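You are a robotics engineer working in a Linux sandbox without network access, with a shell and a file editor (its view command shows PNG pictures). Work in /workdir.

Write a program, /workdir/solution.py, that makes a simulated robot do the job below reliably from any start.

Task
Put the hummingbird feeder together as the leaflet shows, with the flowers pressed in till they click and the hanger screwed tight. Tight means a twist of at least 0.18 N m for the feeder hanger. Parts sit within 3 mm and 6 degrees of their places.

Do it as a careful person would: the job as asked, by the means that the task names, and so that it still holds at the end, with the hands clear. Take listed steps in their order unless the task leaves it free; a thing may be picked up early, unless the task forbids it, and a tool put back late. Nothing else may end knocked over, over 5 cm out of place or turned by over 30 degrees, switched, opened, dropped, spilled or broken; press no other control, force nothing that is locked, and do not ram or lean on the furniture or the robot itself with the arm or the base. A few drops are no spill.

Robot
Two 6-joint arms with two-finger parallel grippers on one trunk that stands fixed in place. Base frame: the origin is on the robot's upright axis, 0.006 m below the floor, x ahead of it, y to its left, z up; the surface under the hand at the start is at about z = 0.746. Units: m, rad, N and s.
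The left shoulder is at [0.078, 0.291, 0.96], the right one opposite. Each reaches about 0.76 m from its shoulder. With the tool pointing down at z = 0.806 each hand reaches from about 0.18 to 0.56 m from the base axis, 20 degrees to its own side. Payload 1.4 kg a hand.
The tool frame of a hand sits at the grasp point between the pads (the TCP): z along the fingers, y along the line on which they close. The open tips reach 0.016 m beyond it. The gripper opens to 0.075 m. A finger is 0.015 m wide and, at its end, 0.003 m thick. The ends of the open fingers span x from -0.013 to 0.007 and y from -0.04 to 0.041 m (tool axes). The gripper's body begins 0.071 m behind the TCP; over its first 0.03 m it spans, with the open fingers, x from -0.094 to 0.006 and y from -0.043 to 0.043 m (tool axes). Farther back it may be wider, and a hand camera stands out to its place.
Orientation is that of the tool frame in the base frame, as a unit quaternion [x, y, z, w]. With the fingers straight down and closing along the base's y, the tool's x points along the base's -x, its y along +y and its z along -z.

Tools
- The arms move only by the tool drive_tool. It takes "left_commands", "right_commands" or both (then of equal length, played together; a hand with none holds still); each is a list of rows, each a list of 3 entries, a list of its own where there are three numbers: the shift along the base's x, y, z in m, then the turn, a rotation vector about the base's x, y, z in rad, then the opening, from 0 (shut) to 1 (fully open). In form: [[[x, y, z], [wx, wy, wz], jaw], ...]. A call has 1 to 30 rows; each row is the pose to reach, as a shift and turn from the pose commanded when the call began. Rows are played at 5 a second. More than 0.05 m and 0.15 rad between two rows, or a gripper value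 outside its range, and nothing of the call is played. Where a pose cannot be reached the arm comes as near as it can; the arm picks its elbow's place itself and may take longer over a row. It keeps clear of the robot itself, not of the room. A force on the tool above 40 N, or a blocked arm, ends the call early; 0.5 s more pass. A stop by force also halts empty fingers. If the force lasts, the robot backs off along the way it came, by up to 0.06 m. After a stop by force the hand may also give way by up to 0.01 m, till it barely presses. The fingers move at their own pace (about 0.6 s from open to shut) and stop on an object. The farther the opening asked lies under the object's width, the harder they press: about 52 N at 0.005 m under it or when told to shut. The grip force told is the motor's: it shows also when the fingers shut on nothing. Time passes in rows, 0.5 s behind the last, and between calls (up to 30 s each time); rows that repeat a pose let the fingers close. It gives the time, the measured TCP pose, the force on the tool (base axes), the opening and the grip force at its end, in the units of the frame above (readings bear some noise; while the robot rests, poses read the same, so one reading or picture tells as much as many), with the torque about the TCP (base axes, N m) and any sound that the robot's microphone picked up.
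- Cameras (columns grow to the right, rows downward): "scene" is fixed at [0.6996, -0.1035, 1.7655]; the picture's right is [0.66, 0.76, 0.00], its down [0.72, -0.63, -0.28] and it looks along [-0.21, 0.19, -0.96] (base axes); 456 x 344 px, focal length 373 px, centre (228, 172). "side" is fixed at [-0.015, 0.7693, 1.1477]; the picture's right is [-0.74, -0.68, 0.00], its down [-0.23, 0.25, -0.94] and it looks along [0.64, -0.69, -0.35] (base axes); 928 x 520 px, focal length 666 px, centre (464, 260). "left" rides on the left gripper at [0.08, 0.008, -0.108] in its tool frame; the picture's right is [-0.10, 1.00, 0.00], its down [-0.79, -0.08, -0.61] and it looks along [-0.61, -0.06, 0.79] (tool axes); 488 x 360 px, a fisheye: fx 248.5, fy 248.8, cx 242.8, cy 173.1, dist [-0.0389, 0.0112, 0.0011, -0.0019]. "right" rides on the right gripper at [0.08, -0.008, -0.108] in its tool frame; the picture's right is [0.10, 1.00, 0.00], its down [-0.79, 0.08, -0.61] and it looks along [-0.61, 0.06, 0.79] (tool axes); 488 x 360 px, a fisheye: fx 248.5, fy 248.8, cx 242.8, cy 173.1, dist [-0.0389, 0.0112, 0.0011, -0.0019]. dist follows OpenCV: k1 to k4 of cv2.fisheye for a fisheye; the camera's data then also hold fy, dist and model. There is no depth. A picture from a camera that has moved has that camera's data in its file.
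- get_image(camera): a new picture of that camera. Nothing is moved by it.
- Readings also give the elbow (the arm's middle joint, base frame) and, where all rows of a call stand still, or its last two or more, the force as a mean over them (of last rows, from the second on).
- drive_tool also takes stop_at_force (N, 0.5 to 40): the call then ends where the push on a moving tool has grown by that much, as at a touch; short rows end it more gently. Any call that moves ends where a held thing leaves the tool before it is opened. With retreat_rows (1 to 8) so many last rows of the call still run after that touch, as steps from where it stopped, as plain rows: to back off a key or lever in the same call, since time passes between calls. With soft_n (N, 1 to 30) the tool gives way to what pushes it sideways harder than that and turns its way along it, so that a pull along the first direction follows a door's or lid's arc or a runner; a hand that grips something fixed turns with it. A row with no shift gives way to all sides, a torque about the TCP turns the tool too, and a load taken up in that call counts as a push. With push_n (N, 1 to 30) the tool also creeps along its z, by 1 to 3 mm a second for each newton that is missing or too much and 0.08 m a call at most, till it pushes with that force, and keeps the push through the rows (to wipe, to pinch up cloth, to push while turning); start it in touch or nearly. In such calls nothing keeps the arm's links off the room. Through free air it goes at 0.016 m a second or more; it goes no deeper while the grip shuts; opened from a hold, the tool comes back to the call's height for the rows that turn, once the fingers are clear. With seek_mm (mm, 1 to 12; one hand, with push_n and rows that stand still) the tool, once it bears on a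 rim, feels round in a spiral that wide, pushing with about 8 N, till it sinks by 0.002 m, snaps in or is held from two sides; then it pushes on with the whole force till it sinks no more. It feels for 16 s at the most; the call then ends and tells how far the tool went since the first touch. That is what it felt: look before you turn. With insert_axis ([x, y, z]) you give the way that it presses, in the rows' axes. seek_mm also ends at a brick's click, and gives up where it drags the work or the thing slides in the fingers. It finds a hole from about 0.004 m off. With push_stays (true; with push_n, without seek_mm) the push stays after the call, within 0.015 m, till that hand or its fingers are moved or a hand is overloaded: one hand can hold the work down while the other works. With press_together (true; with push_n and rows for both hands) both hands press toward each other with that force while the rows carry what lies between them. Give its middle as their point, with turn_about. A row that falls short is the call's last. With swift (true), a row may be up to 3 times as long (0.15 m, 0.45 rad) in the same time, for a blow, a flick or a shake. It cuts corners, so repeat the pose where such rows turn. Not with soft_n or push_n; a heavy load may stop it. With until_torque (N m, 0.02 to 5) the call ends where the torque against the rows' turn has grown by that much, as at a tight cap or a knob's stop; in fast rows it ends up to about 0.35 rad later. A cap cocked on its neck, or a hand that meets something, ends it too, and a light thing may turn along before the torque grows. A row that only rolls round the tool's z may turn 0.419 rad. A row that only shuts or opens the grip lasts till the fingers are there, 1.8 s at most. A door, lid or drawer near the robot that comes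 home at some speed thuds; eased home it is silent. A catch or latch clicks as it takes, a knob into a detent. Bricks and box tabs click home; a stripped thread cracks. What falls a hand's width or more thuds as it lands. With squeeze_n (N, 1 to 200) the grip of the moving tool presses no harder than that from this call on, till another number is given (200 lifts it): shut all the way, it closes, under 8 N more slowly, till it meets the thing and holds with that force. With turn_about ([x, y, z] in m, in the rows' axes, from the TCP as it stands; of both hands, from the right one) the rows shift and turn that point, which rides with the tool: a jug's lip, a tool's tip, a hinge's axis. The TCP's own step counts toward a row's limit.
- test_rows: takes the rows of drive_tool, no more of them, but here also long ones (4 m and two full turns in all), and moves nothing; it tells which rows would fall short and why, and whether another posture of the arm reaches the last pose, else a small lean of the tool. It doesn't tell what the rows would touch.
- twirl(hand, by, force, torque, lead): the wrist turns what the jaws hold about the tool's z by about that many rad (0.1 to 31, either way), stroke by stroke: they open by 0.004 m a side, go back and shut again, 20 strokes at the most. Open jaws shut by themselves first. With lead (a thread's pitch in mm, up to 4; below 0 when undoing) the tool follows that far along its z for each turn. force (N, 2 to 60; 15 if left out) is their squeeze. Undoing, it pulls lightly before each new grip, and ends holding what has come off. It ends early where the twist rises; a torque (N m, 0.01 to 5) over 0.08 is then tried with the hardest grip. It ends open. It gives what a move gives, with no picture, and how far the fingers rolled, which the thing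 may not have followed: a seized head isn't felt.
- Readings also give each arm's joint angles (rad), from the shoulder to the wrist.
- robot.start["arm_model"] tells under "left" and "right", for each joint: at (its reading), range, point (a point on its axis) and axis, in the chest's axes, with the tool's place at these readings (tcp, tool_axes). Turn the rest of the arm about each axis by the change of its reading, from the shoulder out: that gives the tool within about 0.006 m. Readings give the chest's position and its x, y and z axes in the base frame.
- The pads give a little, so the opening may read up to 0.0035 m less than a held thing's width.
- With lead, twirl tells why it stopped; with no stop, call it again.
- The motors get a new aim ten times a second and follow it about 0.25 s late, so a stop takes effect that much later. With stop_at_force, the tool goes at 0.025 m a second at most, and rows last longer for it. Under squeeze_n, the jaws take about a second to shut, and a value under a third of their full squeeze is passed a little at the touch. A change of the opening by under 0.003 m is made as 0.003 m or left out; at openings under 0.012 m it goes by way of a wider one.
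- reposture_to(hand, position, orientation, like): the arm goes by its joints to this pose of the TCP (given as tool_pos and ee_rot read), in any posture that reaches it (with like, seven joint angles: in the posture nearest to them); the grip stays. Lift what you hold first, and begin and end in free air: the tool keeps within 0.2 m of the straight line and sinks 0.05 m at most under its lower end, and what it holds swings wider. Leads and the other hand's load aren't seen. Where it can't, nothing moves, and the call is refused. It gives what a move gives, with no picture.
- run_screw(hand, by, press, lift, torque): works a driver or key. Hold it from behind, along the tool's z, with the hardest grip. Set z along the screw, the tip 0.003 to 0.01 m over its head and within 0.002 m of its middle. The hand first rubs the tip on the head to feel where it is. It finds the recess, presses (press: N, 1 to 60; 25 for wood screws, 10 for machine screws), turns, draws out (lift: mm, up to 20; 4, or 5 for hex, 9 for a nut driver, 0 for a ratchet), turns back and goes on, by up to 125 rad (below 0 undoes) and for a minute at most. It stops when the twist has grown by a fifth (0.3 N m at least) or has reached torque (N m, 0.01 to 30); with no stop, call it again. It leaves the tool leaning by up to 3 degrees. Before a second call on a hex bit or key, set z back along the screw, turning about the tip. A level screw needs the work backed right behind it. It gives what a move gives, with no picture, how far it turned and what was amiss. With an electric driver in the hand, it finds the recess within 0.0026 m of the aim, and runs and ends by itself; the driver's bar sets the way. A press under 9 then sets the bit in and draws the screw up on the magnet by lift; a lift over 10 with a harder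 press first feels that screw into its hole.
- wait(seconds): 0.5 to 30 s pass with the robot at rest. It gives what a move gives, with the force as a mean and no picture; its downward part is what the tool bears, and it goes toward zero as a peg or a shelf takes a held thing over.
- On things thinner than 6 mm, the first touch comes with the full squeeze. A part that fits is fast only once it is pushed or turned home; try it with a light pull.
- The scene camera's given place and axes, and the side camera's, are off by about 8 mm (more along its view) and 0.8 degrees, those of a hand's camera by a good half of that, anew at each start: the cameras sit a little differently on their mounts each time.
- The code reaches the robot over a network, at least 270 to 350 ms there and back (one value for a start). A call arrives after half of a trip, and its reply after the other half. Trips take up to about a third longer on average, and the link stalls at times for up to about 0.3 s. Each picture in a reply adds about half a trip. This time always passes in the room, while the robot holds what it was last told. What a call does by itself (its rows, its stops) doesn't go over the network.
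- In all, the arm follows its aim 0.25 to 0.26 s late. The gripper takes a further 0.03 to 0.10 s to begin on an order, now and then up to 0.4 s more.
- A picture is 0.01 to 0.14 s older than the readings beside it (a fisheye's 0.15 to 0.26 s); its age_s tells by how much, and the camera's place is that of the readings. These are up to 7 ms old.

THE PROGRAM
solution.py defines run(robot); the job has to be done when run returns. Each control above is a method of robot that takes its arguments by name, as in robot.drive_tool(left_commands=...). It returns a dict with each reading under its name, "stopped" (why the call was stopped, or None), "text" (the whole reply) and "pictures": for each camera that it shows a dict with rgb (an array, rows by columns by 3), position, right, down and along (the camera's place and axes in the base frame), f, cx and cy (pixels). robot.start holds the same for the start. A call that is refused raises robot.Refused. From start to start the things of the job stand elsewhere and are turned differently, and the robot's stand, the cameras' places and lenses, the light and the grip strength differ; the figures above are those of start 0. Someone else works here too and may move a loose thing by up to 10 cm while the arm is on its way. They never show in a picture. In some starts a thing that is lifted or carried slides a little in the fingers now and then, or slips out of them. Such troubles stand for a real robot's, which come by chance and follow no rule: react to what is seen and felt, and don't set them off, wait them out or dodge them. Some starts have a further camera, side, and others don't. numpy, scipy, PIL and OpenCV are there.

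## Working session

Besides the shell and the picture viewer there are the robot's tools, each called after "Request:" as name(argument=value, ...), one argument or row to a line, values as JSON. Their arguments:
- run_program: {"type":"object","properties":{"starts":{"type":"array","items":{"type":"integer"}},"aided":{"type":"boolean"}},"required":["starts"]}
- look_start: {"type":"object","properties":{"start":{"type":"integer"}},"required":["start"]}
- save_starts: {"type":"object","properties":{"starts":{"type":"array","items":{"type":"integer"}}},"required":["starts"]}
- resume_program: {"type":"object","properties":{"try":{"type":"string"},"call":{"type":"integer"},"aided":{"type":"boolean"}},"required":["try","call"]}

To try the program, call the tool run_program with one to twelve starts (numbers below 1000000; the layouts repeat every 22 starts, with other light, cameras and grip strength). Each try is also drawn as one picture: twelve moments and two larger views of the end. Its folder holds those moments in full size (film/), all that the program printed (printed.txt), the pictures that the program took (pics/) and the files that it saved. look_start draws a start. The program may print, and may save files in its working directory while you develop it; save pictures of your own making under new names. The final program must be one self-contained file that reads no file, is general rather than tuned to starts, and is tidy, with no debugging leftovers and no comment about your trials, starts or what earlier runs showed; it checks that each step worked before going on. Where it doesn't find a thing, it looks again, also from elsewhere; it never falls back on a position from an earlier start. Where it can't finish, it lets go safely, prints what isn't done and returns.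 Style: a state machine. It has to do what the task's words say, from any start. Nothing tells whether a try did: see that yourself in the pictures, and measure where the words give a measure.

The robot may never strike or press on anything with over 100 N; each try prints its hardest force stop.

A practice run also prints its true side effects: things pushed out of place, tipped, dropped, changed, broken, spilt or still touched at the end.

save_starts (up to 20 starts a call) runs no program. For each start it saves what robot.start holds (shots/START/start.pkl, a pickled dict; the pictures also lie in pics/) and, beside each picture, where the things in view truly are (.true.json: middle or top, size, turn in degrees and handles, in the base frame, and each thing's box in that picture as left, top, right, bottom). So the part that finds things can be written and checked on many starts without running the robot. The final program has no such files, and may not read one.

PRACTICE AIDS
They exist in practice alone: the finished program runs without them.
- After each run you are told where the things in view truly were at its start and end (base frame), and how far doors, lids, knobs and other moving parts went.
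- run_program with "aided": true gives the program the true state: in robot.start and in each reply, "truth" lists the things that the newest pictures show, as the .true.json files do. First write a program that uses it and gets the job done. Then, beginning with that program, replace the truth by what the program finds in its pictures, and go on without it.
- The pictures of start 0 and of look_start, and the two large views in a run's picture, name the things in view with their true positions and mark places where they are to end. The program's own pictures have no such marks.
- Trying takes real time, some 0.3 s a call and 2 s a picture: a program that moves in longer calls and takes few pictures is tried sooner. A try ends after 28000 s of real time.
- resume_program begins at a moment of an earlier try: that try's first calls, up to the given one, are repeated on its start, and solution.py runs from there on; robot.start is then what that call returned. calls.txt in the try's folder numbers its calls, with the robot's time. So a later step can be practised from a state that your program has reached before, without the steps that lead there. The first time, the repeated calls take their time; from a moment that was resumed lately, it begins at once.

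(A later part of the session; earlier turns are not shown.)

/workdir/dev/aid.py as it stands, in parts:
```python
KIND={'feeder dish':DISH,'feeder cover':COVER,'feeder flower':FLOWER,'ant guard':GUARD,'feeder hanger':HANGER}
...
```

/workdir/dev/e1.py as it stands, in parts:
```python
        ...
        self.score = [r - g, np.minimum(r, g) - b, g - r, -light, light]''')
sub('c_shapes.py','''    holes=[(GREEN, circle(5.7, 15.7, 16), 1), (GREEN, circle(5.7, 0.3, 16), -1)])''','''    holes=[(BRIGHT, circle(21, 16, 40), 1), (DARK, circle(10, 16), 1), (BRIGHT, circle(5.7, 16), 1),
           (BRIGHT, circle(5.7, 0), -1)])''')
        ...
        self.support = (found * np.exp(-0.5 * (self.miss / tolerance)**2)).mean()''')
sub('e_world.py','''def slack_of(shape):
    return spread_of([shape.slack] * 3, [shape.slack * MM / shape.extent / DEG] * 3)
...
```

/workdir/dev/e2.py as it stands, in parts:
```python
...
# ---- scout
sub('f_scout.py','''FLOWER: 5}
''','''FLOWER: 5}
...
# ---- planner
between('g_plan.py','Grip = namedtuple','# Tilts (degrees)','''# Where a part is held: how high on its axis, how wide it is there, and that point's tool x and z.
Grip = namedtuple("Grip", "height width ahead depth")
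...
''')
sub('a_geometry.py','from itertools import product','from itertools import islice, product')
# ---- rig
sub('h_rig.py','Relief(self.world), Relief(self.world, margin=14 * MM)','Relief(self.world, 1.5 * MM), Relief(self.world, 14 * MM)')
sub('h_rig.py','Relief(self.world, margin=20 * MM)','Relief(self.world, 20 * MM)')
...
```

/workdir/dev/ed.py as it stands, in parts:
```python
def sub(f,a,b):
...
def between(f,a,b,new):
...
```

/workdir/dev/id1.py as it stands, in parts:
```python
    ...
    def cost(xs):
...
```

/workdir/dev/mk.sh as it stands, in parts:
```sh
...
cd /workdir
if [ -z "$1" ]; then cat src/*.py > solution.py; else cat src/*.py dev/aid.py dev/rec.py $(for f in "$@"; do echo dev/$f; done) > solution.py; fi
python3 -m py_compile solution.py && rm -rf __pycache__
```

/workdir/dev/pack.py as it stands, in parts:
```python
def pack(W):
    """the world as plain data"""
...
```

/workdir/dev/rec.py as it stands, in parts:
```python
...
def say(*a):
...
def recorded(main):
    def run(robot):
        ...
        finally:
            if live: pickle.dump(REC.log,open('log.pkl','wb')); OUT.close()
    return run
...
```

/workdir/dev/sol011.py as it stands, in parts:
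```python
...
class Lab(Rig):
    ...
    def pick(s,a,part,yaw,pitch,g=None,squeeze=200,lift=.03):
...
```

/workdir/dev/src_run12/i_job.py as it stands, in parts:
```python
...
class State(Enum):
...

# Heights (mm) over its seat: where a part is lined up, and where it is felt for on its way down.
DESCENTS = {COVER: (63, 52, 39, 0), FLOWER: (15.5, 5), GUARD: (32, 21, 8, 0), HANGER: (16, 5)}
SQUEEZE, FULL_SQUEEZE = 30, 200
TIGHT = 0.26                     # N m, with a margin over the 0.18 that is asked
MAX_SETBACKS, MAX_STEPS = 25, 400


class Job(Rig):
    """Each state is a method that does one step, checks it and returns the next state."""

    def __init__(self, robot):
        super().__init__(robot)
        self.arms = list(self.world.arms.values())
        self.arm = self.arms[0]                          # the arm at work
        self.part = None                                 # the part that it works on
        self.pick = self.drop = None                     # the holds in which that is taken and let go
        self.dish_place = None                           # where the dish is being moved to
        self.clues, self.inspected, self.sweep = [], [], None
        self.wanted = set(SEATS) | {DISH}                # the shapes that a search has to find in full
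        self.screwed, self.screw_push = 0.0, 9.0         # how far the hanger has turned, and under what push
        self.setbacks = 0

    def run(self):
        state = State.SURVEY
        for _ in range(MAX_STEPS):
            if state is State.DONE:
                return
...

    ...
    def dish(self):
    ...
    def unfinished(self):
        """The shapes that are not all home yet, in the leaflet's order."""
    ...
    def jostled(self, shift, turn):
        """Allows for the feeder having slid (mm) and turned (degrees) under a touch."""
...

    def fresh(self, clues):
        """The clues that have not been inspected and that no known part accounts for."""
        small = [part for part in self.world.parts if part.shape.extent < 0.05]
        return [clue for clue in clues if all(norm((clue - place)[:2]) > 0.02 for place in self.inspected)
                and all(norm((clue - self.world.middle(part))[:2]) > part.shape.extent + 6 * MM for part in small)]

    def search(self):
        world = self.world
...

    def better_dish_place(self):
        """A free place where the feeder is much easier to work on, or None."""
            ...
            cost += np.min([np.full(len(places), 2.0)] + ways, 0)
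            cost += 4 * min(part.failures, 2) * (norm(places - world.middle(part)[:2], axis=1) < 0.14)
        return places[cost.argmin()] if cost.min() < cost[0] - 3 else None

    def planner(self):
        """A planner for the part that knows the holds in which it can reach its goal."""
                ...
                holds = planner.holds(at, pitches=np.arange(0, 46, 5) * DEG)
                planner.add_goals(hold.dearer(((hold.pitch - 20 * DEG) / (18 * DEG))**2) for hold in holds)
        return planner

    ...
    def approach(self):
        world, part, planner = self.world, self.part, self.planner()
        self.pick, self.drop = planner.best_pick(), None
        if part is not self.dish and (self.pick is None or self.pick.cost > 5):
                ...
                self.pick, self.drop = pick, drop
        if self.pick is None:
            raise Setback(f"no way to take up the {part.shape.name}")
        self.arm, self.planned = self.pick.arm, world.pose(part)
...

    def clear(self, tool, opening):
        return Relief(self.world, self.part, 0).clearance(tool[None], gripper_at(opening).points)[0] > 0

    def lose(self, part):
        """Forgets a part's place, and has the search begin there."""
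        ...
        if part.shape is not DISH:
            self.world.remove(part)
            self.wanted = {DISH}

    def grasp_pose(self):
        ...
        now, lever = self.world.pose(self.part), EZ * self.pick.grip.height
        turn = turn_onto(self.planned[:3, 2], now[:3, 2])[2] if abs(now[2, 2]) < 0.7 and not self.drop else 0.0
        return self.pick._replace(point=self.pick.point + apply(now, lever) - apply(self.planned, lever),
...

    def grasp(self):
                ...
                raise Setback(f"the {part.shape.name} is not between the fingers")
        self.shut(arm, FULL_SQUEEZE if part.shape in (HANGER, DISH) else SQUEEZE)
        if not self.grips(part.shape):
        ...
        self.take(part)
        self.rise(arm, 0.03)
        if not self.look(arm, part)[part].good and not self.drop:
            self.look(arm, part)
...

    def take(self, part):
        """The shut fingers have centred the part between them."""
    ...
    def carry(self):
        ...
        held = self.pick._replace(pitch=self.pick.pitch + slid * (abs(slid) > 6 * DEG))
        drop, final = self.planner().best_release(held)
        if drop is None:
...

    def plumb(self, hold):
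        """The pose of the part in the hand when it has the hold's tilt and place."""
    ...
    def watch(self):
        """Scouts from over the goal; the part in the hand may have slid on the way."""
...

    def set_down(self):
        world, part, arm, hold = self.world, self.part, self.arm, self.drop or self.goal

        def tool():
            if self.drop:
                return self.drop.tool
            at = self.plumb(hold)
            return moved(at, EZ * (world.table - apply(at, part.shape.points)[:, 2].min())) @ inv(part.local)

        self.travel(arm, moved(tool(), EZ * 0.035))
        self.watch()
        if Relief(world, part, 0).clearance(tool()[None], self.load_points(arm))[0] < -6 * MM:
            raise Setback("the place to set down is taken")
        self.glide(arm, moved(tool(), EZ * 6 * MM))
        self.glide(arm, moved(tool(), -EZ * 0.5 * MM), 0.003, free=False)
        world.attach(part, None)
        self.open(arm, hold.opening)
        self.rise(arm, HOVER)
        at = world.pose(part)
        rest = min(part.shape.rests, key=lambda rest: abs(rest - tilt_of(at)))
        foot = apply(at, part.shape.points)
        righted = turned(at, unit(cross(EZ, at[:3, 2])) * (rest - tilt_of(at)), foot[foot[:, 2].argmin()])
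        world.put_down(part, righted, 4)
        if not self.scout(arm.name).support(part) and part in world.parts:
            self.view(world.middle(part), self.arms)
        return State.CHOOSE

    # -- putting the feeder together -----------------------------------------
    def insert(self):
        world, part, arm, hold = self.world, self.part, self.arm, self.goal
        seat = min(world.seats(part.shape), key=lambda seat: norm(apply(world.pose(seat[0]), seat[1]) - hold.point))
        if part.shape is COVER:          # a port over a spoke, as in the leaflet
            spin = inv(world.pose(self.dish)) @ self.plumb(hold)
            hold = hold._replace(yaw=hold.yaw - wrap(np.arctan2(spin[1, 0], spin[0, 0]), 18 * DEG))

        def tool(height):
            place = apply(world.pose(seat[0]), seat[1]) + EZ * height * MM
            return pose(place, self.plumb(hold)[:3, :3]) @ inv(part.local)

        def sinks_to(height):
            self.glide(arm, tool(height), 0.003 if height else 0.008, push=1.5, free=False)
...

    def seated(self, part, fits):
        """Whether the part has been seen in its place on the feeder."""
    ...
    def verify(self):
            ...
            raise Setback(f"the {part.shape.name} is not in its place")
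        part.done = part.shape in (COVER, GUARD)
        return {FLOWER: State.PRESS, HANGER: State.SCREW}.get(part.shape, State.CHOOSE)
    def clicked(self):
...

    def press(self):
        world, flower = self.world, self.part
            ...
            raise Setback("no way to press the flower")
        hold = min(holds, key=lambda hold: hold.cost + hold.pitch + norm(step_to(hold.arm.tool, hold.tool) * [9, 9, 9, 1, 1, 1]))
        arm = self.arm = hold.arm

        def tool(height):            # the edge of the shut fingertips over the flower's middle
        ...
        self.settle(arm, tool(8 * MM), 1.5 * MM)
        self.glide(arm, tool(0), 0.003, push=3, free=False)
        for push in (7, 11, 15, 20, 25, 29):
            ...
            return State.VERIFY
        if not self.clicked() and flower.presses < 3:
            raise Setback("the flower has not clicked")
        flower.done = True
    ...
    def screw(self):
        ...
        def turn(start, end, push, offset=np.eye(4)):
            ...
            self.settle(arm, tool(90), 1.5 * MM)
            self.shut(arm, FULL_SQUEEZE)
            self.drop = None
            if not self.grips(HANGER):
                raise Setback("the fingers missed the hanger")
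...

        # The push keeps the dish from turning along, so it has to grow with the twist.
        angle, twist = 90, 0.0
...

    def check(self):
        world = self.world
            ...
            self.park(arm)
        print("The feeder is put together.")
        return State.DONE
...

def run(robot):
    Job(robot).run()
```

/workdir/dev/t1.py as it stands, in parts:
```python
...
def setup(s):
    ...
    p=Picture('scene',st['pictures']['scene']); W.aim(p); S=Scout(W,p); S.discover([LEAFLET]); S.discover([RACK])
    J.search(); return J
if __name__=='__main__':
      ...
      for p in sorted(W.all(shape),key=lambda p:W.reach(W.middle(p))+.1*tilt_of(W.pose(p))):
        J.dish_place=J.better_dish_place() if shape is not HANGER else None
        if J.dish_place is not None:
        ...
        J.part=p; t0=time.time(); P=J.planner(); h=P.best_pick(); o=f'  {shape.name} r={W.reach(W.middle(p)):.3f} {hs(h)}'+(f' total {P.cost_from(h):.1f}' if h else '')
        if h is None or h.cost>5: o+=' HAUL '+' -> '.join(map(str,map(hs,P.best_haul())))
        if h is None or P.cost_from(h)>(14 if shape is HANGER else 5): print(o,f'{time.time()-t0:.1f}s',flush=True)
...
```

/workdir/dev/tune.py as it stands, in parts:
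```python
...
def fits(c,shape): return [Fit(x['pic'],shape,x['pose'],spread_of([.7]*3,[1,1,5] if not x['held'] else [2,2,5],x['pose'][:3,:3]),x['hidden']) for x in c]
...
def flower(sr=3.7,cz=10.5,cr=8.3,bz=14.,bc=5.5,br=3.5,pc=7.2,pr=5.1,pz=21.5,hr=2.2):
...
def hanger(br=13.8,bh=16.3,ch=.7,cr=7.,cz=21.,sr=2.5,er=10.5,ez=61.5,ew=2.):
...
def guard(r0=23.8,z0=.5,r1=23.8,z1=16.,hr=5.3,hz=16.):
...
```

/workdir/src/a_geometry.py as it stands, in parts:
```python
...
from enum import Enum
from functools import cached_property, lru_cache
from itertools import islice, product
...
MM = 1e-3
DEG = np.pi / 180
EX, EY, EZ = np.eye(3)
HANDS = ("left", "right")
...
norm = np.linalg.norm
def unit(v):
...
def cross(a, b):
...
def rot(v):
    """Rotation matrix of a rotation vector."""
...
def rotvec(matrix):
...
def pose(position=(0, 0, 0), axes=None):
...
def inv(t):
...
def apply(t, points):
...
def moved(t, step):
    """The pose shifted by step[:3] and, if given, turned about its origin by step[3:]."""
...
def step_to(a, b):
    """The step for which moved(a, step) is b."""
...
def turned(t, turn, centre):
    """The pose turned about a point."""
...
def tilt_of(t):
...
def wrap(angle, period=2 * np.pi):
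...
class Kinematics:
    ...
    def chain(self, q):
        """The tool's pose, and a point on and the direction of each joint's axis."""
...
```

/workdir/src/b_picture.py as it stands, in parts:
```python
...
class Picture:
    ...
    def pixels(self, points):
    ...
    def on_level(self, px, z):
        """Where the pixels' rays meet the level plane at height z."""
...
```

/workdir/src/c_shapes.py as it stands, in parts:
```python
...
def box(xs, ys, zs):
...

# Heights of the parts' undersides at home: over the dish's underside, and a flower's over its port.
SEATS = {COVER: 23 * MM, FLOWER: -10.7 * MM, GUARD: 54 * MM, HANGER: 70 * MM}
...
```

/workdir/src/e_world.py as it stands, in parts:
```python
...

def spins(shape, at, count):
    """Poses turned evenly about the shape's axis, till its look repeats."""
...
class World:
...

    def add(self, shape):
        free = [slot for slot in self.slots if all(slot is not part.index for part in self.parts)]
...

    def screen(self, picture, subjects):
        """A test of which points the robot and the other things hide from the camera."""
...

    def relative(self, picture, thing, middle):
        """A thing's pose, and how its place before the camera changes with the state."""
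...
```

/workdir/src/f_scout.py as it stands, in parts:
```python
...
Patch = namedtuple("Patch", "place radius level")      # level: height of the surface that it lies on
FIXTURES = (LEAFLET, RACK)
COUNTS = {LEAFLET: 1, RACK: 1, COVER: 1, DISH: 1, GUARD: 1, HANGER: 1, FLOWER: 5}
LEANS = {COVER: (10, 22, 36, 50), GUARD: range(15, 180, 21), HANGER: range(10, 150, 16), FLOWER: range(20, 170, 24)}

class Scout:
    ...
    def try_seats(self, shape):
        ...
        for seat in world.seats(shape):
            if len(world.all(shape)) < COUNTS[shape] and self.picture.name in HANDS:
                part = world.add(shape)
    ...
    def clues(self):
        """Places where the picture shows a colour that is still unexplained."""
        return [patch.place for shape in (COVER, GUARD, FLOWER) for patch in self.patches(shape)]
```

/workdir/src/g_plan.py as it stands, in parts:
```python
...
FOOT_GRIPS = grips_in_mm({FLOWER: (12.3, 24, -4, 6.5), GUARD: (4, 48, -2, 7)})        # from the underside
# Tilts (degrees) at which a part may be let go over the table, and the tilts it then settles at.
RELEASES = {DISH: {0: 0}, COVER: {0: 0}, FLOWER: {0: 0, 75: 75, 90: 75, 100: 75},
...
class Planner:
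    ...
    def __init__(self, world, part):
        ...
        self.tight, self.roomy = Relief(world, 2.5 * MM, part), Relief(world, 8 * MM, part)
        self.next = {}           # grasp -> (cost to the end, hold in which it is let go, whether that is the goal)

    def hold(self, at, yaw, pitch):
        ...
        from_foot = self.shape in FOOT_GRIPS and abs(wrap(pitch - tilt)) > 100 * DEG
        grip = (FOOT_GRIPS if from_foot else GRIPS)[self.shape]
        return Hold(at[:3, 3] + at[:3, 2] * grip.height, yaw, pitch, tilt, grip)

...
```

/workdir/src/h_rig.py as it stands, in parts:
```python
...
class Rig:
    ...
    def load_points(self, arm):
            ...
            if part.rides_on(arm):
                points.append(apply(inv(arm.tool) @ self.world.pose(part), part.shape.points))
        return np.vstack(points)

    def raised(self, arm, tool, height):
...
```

```bash
cd /workdir/dev && cat > e3.py <<'E'
from ed import *
J='i_job.py'
between('e_world.py','    def screen(self, picture, subjects):','    def relative(self','''    def solids(self, without):
        return [(inv(self.pose(part)), part.shape.screens, 0.5 * MM) for part in self.parts if part not in without]

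    def screen(self, picture, subjects):
        """A test of which points the robot and the other things hide from the camera."""
        solids = self.solids(subjects) + [(np.eye(4), [PLATFORM], 0)]
        for arm in self.arms.values():
            own, into = arm.name == picture.name, inv(arm.tool)
            if arm not in subjects:
                held = any(part.holder is arm for part in self.parts if part in subjects)
                gripper = gripper_at(arm.width + (6 * MM if held else 0))
                solids.append((into, gripper.hulls[:-2] if own else gripper.hulls, (1 if own else 2) * MM))
            if not own:
                solids.append((np.eye(4), arm.links(tuple(arm.joints.round(2))), 0))
        return partial(hidden_by, solids, picture.pose[:3, 3])

''')
sub('e_world.py','''def spins(shape''','''def hidden_by(solids, eye, points):
    """Which points lie behind any of the solids, given as (change into their frame, hulls, margin)."""
    hidden = np.zeros(len(points), bool)
    for into, hulls, margin in solids:
        a, b = apply(into, eye), apply(into, points)
        for hull in hulls:
            hidden |= hull.hides(a, b, margin)
    return hidden


def spins(shape''')
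sub('a_geometry.py','cached_property, lru_cache','cached_property, lru_cache, partial')
sub('e_world.py','''    def add(self, shape):''','''    def missing(self):
        return [shape for shape in COUNTS if len(self.all(shape)) < COUNTS[shape]]

    def add(self, shape):''')
sub('f_scout.py','''FIXTURES = (LEAFLET, RACK)
COUNTS = {LEAFLET: 1, RACK: 1, COVER: 1, DISH: 1, GUARD: 1, HANGER: 1, FLOWER: 5}
''','')
sub('c_shapes.py','''# Heights of the parts' undersides''','''FIXTURES = (LEAFLET, RACK)
COUNTS = {LEAFLET: 1, RACK: 1, COVER: 1, DISH: 1, GUARD: 1, HANGER: 1, FLOWER: 5}
# Heights of the parts' undersides''')
sub('f_scout.py','''        """Places where the picture shows a colour that is still unexplained."""
        return [patch.place for shape in (COVER, GUARD, FLOWER) for patch in self.patches(shape)]''','''        """Places where the picture shows the colour of something missing."""
        colours = {shape.colour for shape in self.world.missing()}
        return [patch.place for shape in (COVER, GUARD, FLOWER) if shape.colour in colours
                for patch in self.patches(shape)]''')
sub('f_scout.py','if len(world.all(shape)) < COUNTS[shape] and self.picture.name in HANDS:','if shape in world.missing() and self.picture.name in HANDS:')
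sub('h_rig.py','''                points.append(apply(inv(arm.tool) @ self.world.pose(part), part.shape.points))
        return np.vstack(points)
''','''                points.append(apply(inv(arm.tool) @ self.world.pose(part), [np.zeros(3), *part.shape.points]))
        return np.vstack(points)

    def headroom(self, arm, tool):
        """How far the gripper and its load would be over what lies beneath them."""
        return Relief(self.world, 0).clearance(tool[None], self.load_points(arm))[0]
''')
between(J,'# Heights (mm) over its seat','    def run(self):','''# Heights (mm) over its seat: where a part is lined up, and where it is felt for on its way down.
DESCENTS = {COVER: (63, 52, 39, -1), FLOWER: (15.5, 5), GUARD: (32, 21, 8, -1), HANGER: (16, 5)}
# Shifts of the aim (mm, ahead and aside) for one try after another at a hole.
NUDGES = [(0, 0), (0, 0), (0, 0), (1.5, 0), (-1.5, 0), (0, 1.5), (0, -1.5), (3, 0), (-3, 0)]
# Places that together cover the table: arm, bearing (degrees, outward) and distance.
SWEEP = [(hand, *place) for hand in HANDS for place in
         ((-35, 0.3), (-35, 0.55), (-10, 0.62), (-5, 0.42), (15, 0.6), (10, 0.22), (35, 0.45), (70, 0.32))]
TIGHT = 0.25                     # N m, with a margin over the 0.18 that is asked
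MAX_SETBACKS, MAX_STEPS = 25, 500


class Job(Rig):
    """Each state is a method that does one step, checks it and returns the next state."""

    def __init__(self, robot):
        super().__init__(robot)
        self.arms = list(self.world.arms.values())
        self.arm, self.part = self.arms[0], None         # the arm at work, and the part that it works on
        self.pick = self.goal = None                     # the holds in which that is taken and let go
        self.planned, self.proper = None, True           # the pose that the pick is for; False: a mere pinch
        self.dish_place = None                           # where the dish is being moved to
        self.clues, self.inspected, self.swept = [], [], 0
        self.screwed, self.twists = 0.0, [0.0]           # how far the hanger has turned, and against what
        self.setbacks = 0

''')
between(J,'    def search(self):','    def better_dish_place','''    def inspect(self, clue):
        """Looks at a clue, and from other sides too while it stays unexplained."""
        self.inspected.append(clue)
        for swing in (0, 0.9, -0.9):
            scout = self.view(clue, self.arms, 0.19, swing)
            if not scout or all(norm((other - clue)[:2]) > 0.05 for other in self.fresh(scout.clues(), [])):
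                break

    def search(self):
        world = self.world
        self.clues = sorted(self.fresh(self.clues, self.inspected), key=lambda clue: norm(clue - self.arm.tool[:3, 3]))
        if self.clues and world.missing():
            self.inspect(self.clues[0])
            return State.SEARCH
        stuck = any(all(part.done for part in world.all(shape)) for shape in [DISH] + self.unfinished()[:1])
        if self.swept < len(SWEEP) * (2 if stuck else bool(world.missing() and not world.footprints)):
            if self.swept % 8 == 0:
                for arm in self.arms:
                    self.park(arm)
                self.clues, self.inspected = self.scout("scene").clues(), []
            hand, bearing, distance = SWEEP[self.swept % len(SWEEP)]
            arm, self.swept = world.arms[hand], self.swept + 1
            place = arm.kinematics.base + distance * rot(EZ * bearing * DEG * arm.side)[:, 0]
            scout = self.view(np.r_[place[:2], world.table], [arm], 0.28)
            self.clues += scout.clues() if scout else []
            world.fallen.update(shape for shape in world.missing() if shape in SEATS)
            return State.SEARCH
        if stuck:
            return State.GIVE_UP
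        if not world.footprints:
            for part in world.parts:
                margin = box((-104, 104), (-170, 170), (0,)) if part.shape is RACK else part.shape.hulls[0].corners
                world.footprints += list(apply(world.pose(part), margin)[:, :2])
        self.swept = 0
        return State.CHOOSE

    # -- choosing what to do -------------------------------------------------
    def choose(self):
        world = self.world
        if not self.unfinished():
            return State.CHECK
        self.clues = self.fresh(self.scout("scene").clues(), self.inspected)
        parts = [part for part in world.all(self.unfinished()[0]) if not part.done]
        if self.clues or not parts:
            return State.SEARCH
        self.part = min(parts, key=lambda part: (
            part.holder is None, part.failures // 3, world.rests(part),
            world.reach(world.middle(part)) + 0.1 * tilt_of(world.pose(part))))
        if self.part.holder is not None:
            return State.VERIFY
        unladen = world.rests(self.part) and not any(hanger.holder for hanger in world.all(HANGER))
        self.dish_place = self.better_dish_place() if unladen and self.dish.failures < 4 else None
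        if self.dish_place is not None:
            self.part = self.dish
        return State.APPROACH

''')
sub(J,'''    def fresh(self, clues):''','''    def fresh(self, clues, inspected):''')
sub(J,'for place in self.inspected)','for place in inspected)')
between(J,'''            cost += 4 * min(part.failures''','''    def planner(self''','''            near = norm(places - world.middle(part)[:2], axis=1) < DISH.radius + part.shape.extent + 0.06
            cost += 4 * max(part.failures - 1, 0) * near
        return places[cost.argmin()] if cost.min() < cost[0] - (3 if COVER in self.unfinished() else 6) else None

''')
sub(J,'''                planner.add_goals(hold.dearer(((hold.pitch - 20 * DEG) / (18 * DEG))**2) for hold in holds)
''','''                solids, gap = world.solids([self.part]), apply(at, circle(7, DESCENTS[shape][0] - 2, 8))
                for hold in holds:
                    blind = hidden_by(solids, (hold.tool @ hold.arm.mount)[:3, 3], gap).any()
                    planner.add_goals([hold.dearer(((hold.pitch - 20 * DEG) / (18 * DEG))**2 + 3 * blind)])
''')
between(J,'''        self.pick, self.drop = planner.best_pick(), None''','''        if self.pick is None:
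            raise''','''        self.pick, self.proper = planner.best_pick(), True
        if part is not self.dish and (self.pick is None or self.pick.cost > 5):
            pinch = planner.best_haul()
            if pinch and (self.pick is None or pinch.cost < self.pick.cost - 1):
                self.pick, self.proper = pinch, False
''')
sub(J,'Relief(self.world, self.part, 0)','Relief(self.world, 0, self.part)')
sub(J,'''            self.world.remove(part)
            self.wanted = {DISH}
''','''            self.world.remove(part)
            self.world.fallen.add(part.shape)
''')
sub(J,'< 0.7 and not self.drop else 0.0','< 0.7 and self.proper else 0.0')
between(J,'''        self.shut(arm, FULL_SQUEEZE if''','''    def take(self''','''        self.shut(arm)
        if not self.grips(part.shape):
            raise Setback(f"the fingers missed the {part.shape.name}")
        self.take(part)
        self.rise(arm, 0.03)
        self.look(arm, part)
        self.goal = None
        return State.CARRY if self.proper else State.SET_DOWN

    def grips(self, shape):
        """Whether the fingers' opening fits this shape."""
        return 0.35 * GRIPS[shape].width < self.arm.width < GRIPS[shape].width + (3 if self.proper else 8) * MM

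''')
between(J,'''        drop, final = self.planner()''','''    def plumb(self''','''        self.goal, final = self.planner().best_release(held)
        if self.goal is None:
            raise Setback(f"no place for the {self.part.shape.name} as it is held")
        return State.INSERT if final and self.part is not self.dish else State.SET_DOWN

''')
between(J,'''    def set_down(self):''','''    def seated(self''','''    def set_down(self):
        world, part, arm = self.world, self.part, self.arm
        height = self.pick.point[2] - apply(self.pick.tool, self.load_points(arm))[:, 2].min()
        hold = self.goal or Planner(world, part).best_drop(self.pick, height + 2 * MM, np.inf)
        if hold is None:
            raise Setback(f"no free place for the {part.shape.name}")

        def tool(height):
            at = self.plumb(hold) @ inv(part.local) if self.goal else hold.tool
            return moved(at, EZ * (world.table + height - apply(at, self.load_points(arm))[:, 2].min()))

        self.travel(arm, tool(0.03))
        self.watch()
        if self.headroom(arm, tool(0)) < -6 * MM:
            raise Setback("the place to set down is taken")
        self.glide(arm, tool(5 * MM))
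        self.glide(arm, tool(0), 0.003, free=False)
        world.attach(part, None)
        self.open(arm, hold.opening)
        self.rise(arm, HOVER)
        at = world.pose(part)
        foot, fall = apply(at, part.shape.points), part.shape.rest_near(at) - tilt_of(at)
        world.put_down(part, turned(at, unit(cross(EZ, at[:3, 2])) * fall, foot[foot[:, 2].argmin()]), 4)
        if not self.scout(arm.name).support(part) and part in world.parts:
            self.view(world.middle(part), self.arms)
        return State.CHOOSE

    # -- putting the feeder together -----------------------------------------
    def insert(self):
        world, part, arm, hold = self.world, self.part, self.arm, self.goal
        seat = min(world.seats(part.shape), key=lambda seat: norm(apply(world.pose(seat[0]), seat[1]) - hold.point))
        if part.shape is COVER:          # a port over a spoke, as in the leaflet
            spin = inv(world.pose(self.dish)) @ self.plumb(hold)
            hold = hold._replace(yaw=hold.yaw - wrap(np.arctan2(spin[1, 0], spin[0, 0]), 18 * DEG))
        (top, *depths), lead = DESCENTS[part.shape], np.zeros(3)

        def tool(height, shift=0.0):
            place = apply(world.pose(seat[0]), seat[1]) + EZ * height * MM + shift
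            return pose(place, self.plumb(hold)[:3, :3]) @ inv(part.local)

        def sinks_to(height, shift):
            self.glide(arm, tool(height, shift), 0.003 if height > 0 else 0.008, free=False)
            return step_to(tool(height), arm.tool)[2] / MM + (0.4 * arm.force[2] if height > 0 else -1) < 3

        self.travel(arm, tool(top + 20))
        scout = self.watch()
        if not any(scout.support(thing) for thing in world.parts if thing is self.dish or thing.rides_on(self.dish)):
            raise Setback("the feeder is not where it was")
        if norm((tool(0)[:3, 3] - hold.tool[:3, 3])[:2]) > 0.025:
            return State.CARRY
        for tries in (1, 2):
            self.settle(arm, tool(top), 1 * MM, tries)
            self.look(arm, part, self.dish)
        for nudge in np.multiply(NUDGES, MM) @ rot(-EZ * hold.yaw)[:2]:
            self.settle(arm, tool(top, lead + nudge), 1 * MM, 3)
            if all(sinks_to(height, lead + nudge) for height in depths):
                break
            self.jostled(1.5, 1.5)
            world.loosen(part, spread_of([0.5] * 3, [1, 3, 1], arm.tool[:3, :3]))
            picture = self.look(arm, part, self.dish)[part].picture
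            foot, hole = world.pose(part)[:3, 3], apply(world.pose(seat[0]), seat[1])
            if part.shape is FLOWER:     # it stands on the cover, which tells how far off it is
                foot = picture.on_level(picture.pixels(foot), hole[2] - SEATS[FLOWER])
            lead = np.clip(lead + 0.6 * (hole + nudge - foot) * [1, 1, 0], -4 * MM, 4 * MM)
            self.glide(arm, moved(arm.tool, EZ * step_to(arm.tool, tool(top + 3))[2]))
        else:
            raise Setback(f"the {part.shape.name} does not go in")
        self.jostled(2, 2)
        if part.shape is HANGER:
            self.screwed, self.twists = 0.0, [0.0]
            return State.SCREW
        world.put_in(part, seat, 1.5)
        self.open(arm, hold.opening)
        self.rise(arm, 0.025 if part.shape is FLOWER else HOVER)
        return State.VERIFY

''')
between(J,'''        part.done = part.shape in (COVER, GUARD)''','''    def press(self''','''        part.done = part.shape in (COVER, GUARD) or part.clicked
        return State.CHOOSE if part.done else State.PRESS if part.shape is FLOWER else State.SCREW

''')
between(J,'''        hold = min(holds, key=lambda hold: hold.cost + hold.pitch''','''        arm = self.arm = hold.arm''','''        hold = min(holds, key=lambda hold: hold.cost + hold.pitch
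                   + norm(step_to(hold.arm.tool, hold.tool) * [9, 9, 9, 1, 1, 1]))
''')
between(J,'''        self.glide(arm, tool(0), 0.003, push=3''','''        self.rise(arm, 0.03)
        self.open(arm, 60''','''        self.glide(arm, tool(-1 * MM), 0.003, free=False)
        for push in (7, 11, 15, 20, 25, 29):
            self.bear_down(arm, push)
            flower.clicked = "snap" in " ".join(self.sounds).split("pop")[-1]
            if flower.clicked:
                break
        self.bear_down(arm, 0)
        self.sounds.clear()
''')
between(J,'''        if not flower.clicked and''' if False else '''        if not self.clicked() and flower.presses < 3:''','''            raise Setback("the flower has not''','''        if not flower.clicked and flower.presses < 3:
''')
sub(J,'''            self.shut(arm, FULL_SQUEEZE)
            self.drop = None
''','''            self.shut(arm)
''')
between(J,'''        # The push keeps the dish''','''    def check(self''','''        # Once the thread has caught, a firm push keeps the dish from turning along.
        angle, push = 90, 9 if self.screwed < 2.5 * np.pi else 28 if self.screwed < 8.5 * np.pi else 33
        self.bear_down(arm, push)
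        while angle > -90 and not hanger.done:
            step = min(60 if push < 20 else 30 if self.twists[-1] < TIGHT / 2 else 12, angle + 90)
            turn(angle, angle - step, push, offset)
            angle, self.screwed = angle - step, self.screwed + step * DEG
            self.twists.append(arm.moment[2])
            hanger.done = sum(twist > TIGHT for twist in self.twists[-4:]) >= 2
        self.bear_down(arm, 0)
        self.open(arm, 44 * MM)
        self.jostled(4, 10)
        self.dish.spin_known &= max(self.twists) < TIGHT / 2
        if hanger.done:
            self.rise(arm, 0.09)
            return State.CHOOSE
        if self.screwed > 16 * np.pi:
            raise Setback("the hanger does not come tight")
        turn(angle, 90, 0)
        self.look(arm, self.dish)
        return State.SCREW

''')
between(J,'''        print("The feeder is put together.")''','''def run(robot)''','''        silent = sum(not flower.clicked for flower in world.all(FLOWER))
        print(f"Not done: no click was heard from {silent} of the flowers" if silent else "The feeder is put together.")
        return State.DONE

    # -- when things go wrong ------------------------------------------------
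    def lift_clear(self):
        headroom = self.headroom(self.arm, self.arm.tool)
        if headroom < 0.02:
            self.rise(self.arm, min(0.03 - headroom, 0.1))

    def recover(self):
        world, part, arm = self.world, self.part, self.arm
        if part is None:
            return State.SEARCH
        part.failures += 1
        self.jostled(2, 2)
        self.bear_down(arm, 0)
        if self.holding and self.grips(part.shape):
            self.lift_clear()
            self.scout("scene")
            self.goal = None
            return State.SET_DOWN
        if self.holding:
            if part is self.dish:
                world.put_down(part, DISH.resting(world.middle(part), world.table, 0, rotvec(world.pose(part))[2]), 10)
            self.lose(part)
        self.open(arm, max(arm.width, GRIPS[part.shape].width + 12 * MM))
        self.lift_clear()
        if part in world.parts:
            scout = self.view(world.middle(part), self.arms, swing=0.5 * (-1)**part.failures)
            if scout and part.holder is None and not scout.support(part):
                self.lose(part)
        elif self.clues:
            scout = self.view(self.clues.pop(), [arm], 0.24)
            self.clues = scout.clues() if scout else []
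        return State.SEARCH

    def give_up(self):
        """Lowers what is held till it rests on something, lets go and clears the hands."""
        arm = self.arm
        try:
            if self.holding:
                self.glide(arm, moved(arm.tool, -EZ * max(self.headroom(arm, arm.tool), 0)), free=False)
                self.world.attach(self.part, None)
            self.open(arm, arm.width + 15 * MM)
            self.lift_clear()
            for arm in self.arms:
                self.park(arm)
        except Setback as setback:
            print(f"give_up: {setback}")
        print("Not done: " + ", ".join(shape.name for shape in self.unfinished()))
        return State.DONE


''')
sub('g_plan.py','''        grip = (FOOT_GRIPS if from_foot else GRIPS)[self.shape]
''','''        grip = FOOT_GRIPS[self.shape] if from_foot else self.grip
''')
sub('g_plan.py','''        self.next = {} ''','''        rod_covered = self.shape is DISH and any(guard.holder for guard in world.all(GUARD))
        self.grip = STUD_GRIP if rod_covered else GRIPS[self.shape]
        self.next = {} ''')
sub('g_plan.py','''# Tilts (degrees)''','''STUD_GRIP = Grip(77.5 * MM, 5 * MM, 2 * MM, 11.5 * MM)
# Tilts (degrees)''')
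E
python3 e3.py && cat > trace.py <<'E'
def mm(v,d=1): return '['+' '.join(f'{x:.{d}f}' for x in np.atleast_1d(v)*1e3)+']'
def hs(h): return h and f'{h.arm.name[0]} {mm(h.point,0)} y{h.yaw/DEG:.0f} p{h.pitch/DEG:.0f} t{h.tilt/DEG:.0f} r{h.roll/DEG:.0f} g{h.gap/MM:.0f} c{h.cost:.1f}'
def tr(W,part):
    if part is None or part not in W.parts: return '-'
    s=f'{mm(W.middle(part),0)} t{tilt_of(W.pose(part))/DEG:.0f}'
    c=[t for t in REC.truth if KIND[t['name']] is part.shape]
    if c:
        t=min(c,key=lambda t:norm(t['centre']-W.middle(part))); s+=f" e{mm(W.middle(part)-t['centre'],0)} T{t['tilt']}"
    return s
def fs(F,me=None): return ' '.join(f"{p.shape.name[0].upper() if p is me else p.shape.name[0]}{f.support*100:.0f}"+('' if f.good else '!') for p,f in F.items() if f.share>0.3 or f.good)
SNAPS={}
def wrap_state(name):
    f=getattr(Job,name)
    def g(s):
        global JOB; JOB=s
        say('==',name.upper(),s.part.shape.name if s.part else '',f'cpu {time.process_time():.0f} t {REC.last["t"]:.0f}')
        try: r=f(s)
        except Setback as e: say('!! SETBACK',name,str(e)[:70]); raise
        except Exception: say('!! CRASH',traceback.format_exc()); raise
        finally:
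            if name=='approach': say('pick' if s.proper else 'pinch',s.part.shape.name,hs(s.pick))
        if name=='carry': say('goal',hs(s.goal),r.name)
        if name=='search' and r is State.CHOOSE: say('known','; '.join(p.shape.name[0]+tr(s.world,p) for p in s.world.parts if not p.done and p.shape in SEATS))
        return r
    setattr(Job,name,g)
for st in State:
    if st is not State.DONE: wrap_state(st.value)
def hook(cls,name,after):
    f=getattr(cls,name)
    def g(s,*a,**k):
        r=f(s,*a,**k); after(s,r,*a,**k); return r
    setattr(cls,name,g)
hook(Rig,'picture',lambda s,r,c:SNAPS.__setitem__(len(REC.log)-1,pack(s.world)))
hook(Rig,'look',lambda s,r,*a:say('look',fs(r,s.part),'|',tr(s.world,s.part)))
hook(Rig,'scout',lambda s,r,c:say('scout',c,fs({p:f for p,f in r.fits.items() if p in s.world.parts},s.part),'| miss',''.join(p.name[0] for p in s.world.missing()),tr(s.world,s.part)))
hook(Rig,'shut',lambda s,r,a:say('shut',mm(a.width),REC.last[a.name+'_grasp_force']))
hook(Rig,'follow',lambda s,r,a,path,push=0,free=True:(not free or norm(a.force)>5) and say('BUMP' if free else f'push {push:.0f}','dev',mm(step_to(a.kinematics.chain(s.servos[a].aim)[0],a.reading)[:3]),'F',mm(a.force/1e3,0),'M',a.moment[2],*s.sounds))
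hook(World,'remove',lambda s,r,p:p.holder is None and say('removed',p.shape.name,mm(p.local[:3,3],0)))
hook(Scout,'adopt',lambda s,r,f,d:say('adopt?',f.shape.name,f'{f.support:.2f}',mm(apply(f.pose,f.shape.middle),0),round(tilt_of(f.pose)/DEG)))
run=recorded(run)
E
sed -i "s/pickle.dump(REC.log,open('log.pkl','wb'));/pickle.dump(REC.log,open('log.pkl','wb')); pickle.dump(SNAPS,open('snaps.pkl','wb'));/" rec.py
sed -i 's#dev/aid.py dev/rec.py#dev/aid.py dev/pack.py dev/rec.py#' mk.sh
sed -i "s/o+=' HAUL '+' -> '.join(map(str,map(hs,P.best_haul())))/o+=' HAUL '+str(hs(P.best_haul()))/; s/J.better_dish_place() if shape is not HANGER else None/J.better_dish_place()/; s/    J.search(); return J/    J.swept=99; J.search(); return J/" t1.py
./mk.sh trace.py && (python3 t1.py 'range(0,22,2)' > t1a.txt 2>&1 & python3 t1.py 'range(1,22,2)' > t1b.txt 2>&1; wait; cat t1a.txt t1b.txt | cut -c1-150)
```

```text
== 0 rack
Traceback (most recent call last):
  File "/workdir/dev/t1.py", line 17, in <module>
    J.dish_place=J.better_dish_place()
                 ~~~~~~~~~~~~~~~~~~~^^
  File "/workdir/src/i_job.py", line 161, in better_dish_place
    world, relief = self.world, Relief(self.world, self.dish)
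                                ~~~~~~^^^^^^^^^^^^^^^^^^^^^^^
  File "/workdir/src/f_relief.py", line 12, in __init__
    self.add(PLATFORM.corners, slope=100)
    ~~~~~~~~^^^^^^^^^^^^^^^^^^^^^^^^^^^^^
  File "/workdir/src/f_relief.py", line 28, in add
    wide = self.margin + max(top - self.table, 0) / slope
           ~~~~~~~~~~~~^~~~~~~~~~~~~~~~~~~~~~~~~~~~~~~~~~
TypeError: unsupported operand type(s) for +: 'Part' and 'float'
== 1 NO RACK
Traceback (most recent call last):
  File "/workdir/dev/t1.py", line 17, in <module>
    J.dish_place=J.better_dish_place()
                 ~~~~~~~~~~~~~~~~~~~^^
  File "/workdir/src/i_job.py", line 161, in better_dish_place
    world, relief = self.world, Relief(self.world, self.dish)
                                ~~~~~~^^^^^^^^^^^^^^^^^^^^^^^
  File "/workdir/src/f_relief.py", line 12, in __init__
    self.add(PLATFORM.corners, slope=100)
    ~~~~~~~~^^^^^^^^^^^^^^^^^^^^^^^^^^^^^
  File "/workdir/src/f_relief.py", line 28, in add
    wide = self.margin + max(top - self.table, 0) / slope
           ~~~~~~~~~~~~^~~~~~~~~~~~~~~~~~~~~~~~~~~~~~~~~~
TypeError: unsupported operand type(s) for +: 'Part' and 'float'
```

```bash
cd /workdir; wc -l src/*; grep -n "Relief(" src/*
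```

```text
   176 src/a_geometry.py
   106 src/b_picture.py
   260 src/c_shapes.py
   108 src/d_fit.py
   408 src/e_world.py
    48 src/f_relief.py
   208 src/f_scout.py
   196 src/g_plan.py
   231 src/h_rig.py
   544 src/i_job.py
  2285 total
src/f_scout.py:91:        relief, sight = Relief(self.world, 0, *doubted), self.picture.pose[:3, 3] - patch.place
src/g_plan.py:62:        self.tight, self.roomy = Relief(world, 2.5 * MM, part), Relief(world, 8 * MM, part)
src/h_rig.py:155:        return Relief(self.world, 0).clearance(tool[None], self.load_points(arm))[0]
src/h_rig.py:174:        tight, roomy, points = Relief(self.world, 1.5 * MM), Relief(self.world, 14 * MM), self.load_points(arm)
src/h_rig.py:213:        relief, views = Relief(self.world, 20 * MM), []
src/i_job.py:161:        world, relief = self.world, Relief(self.world, self.dish)
src/i_job.py:220:        return Relief(self.world, 0, self.part).clearance(tool[None], gripper_at(opening).points)[0] > 0
```

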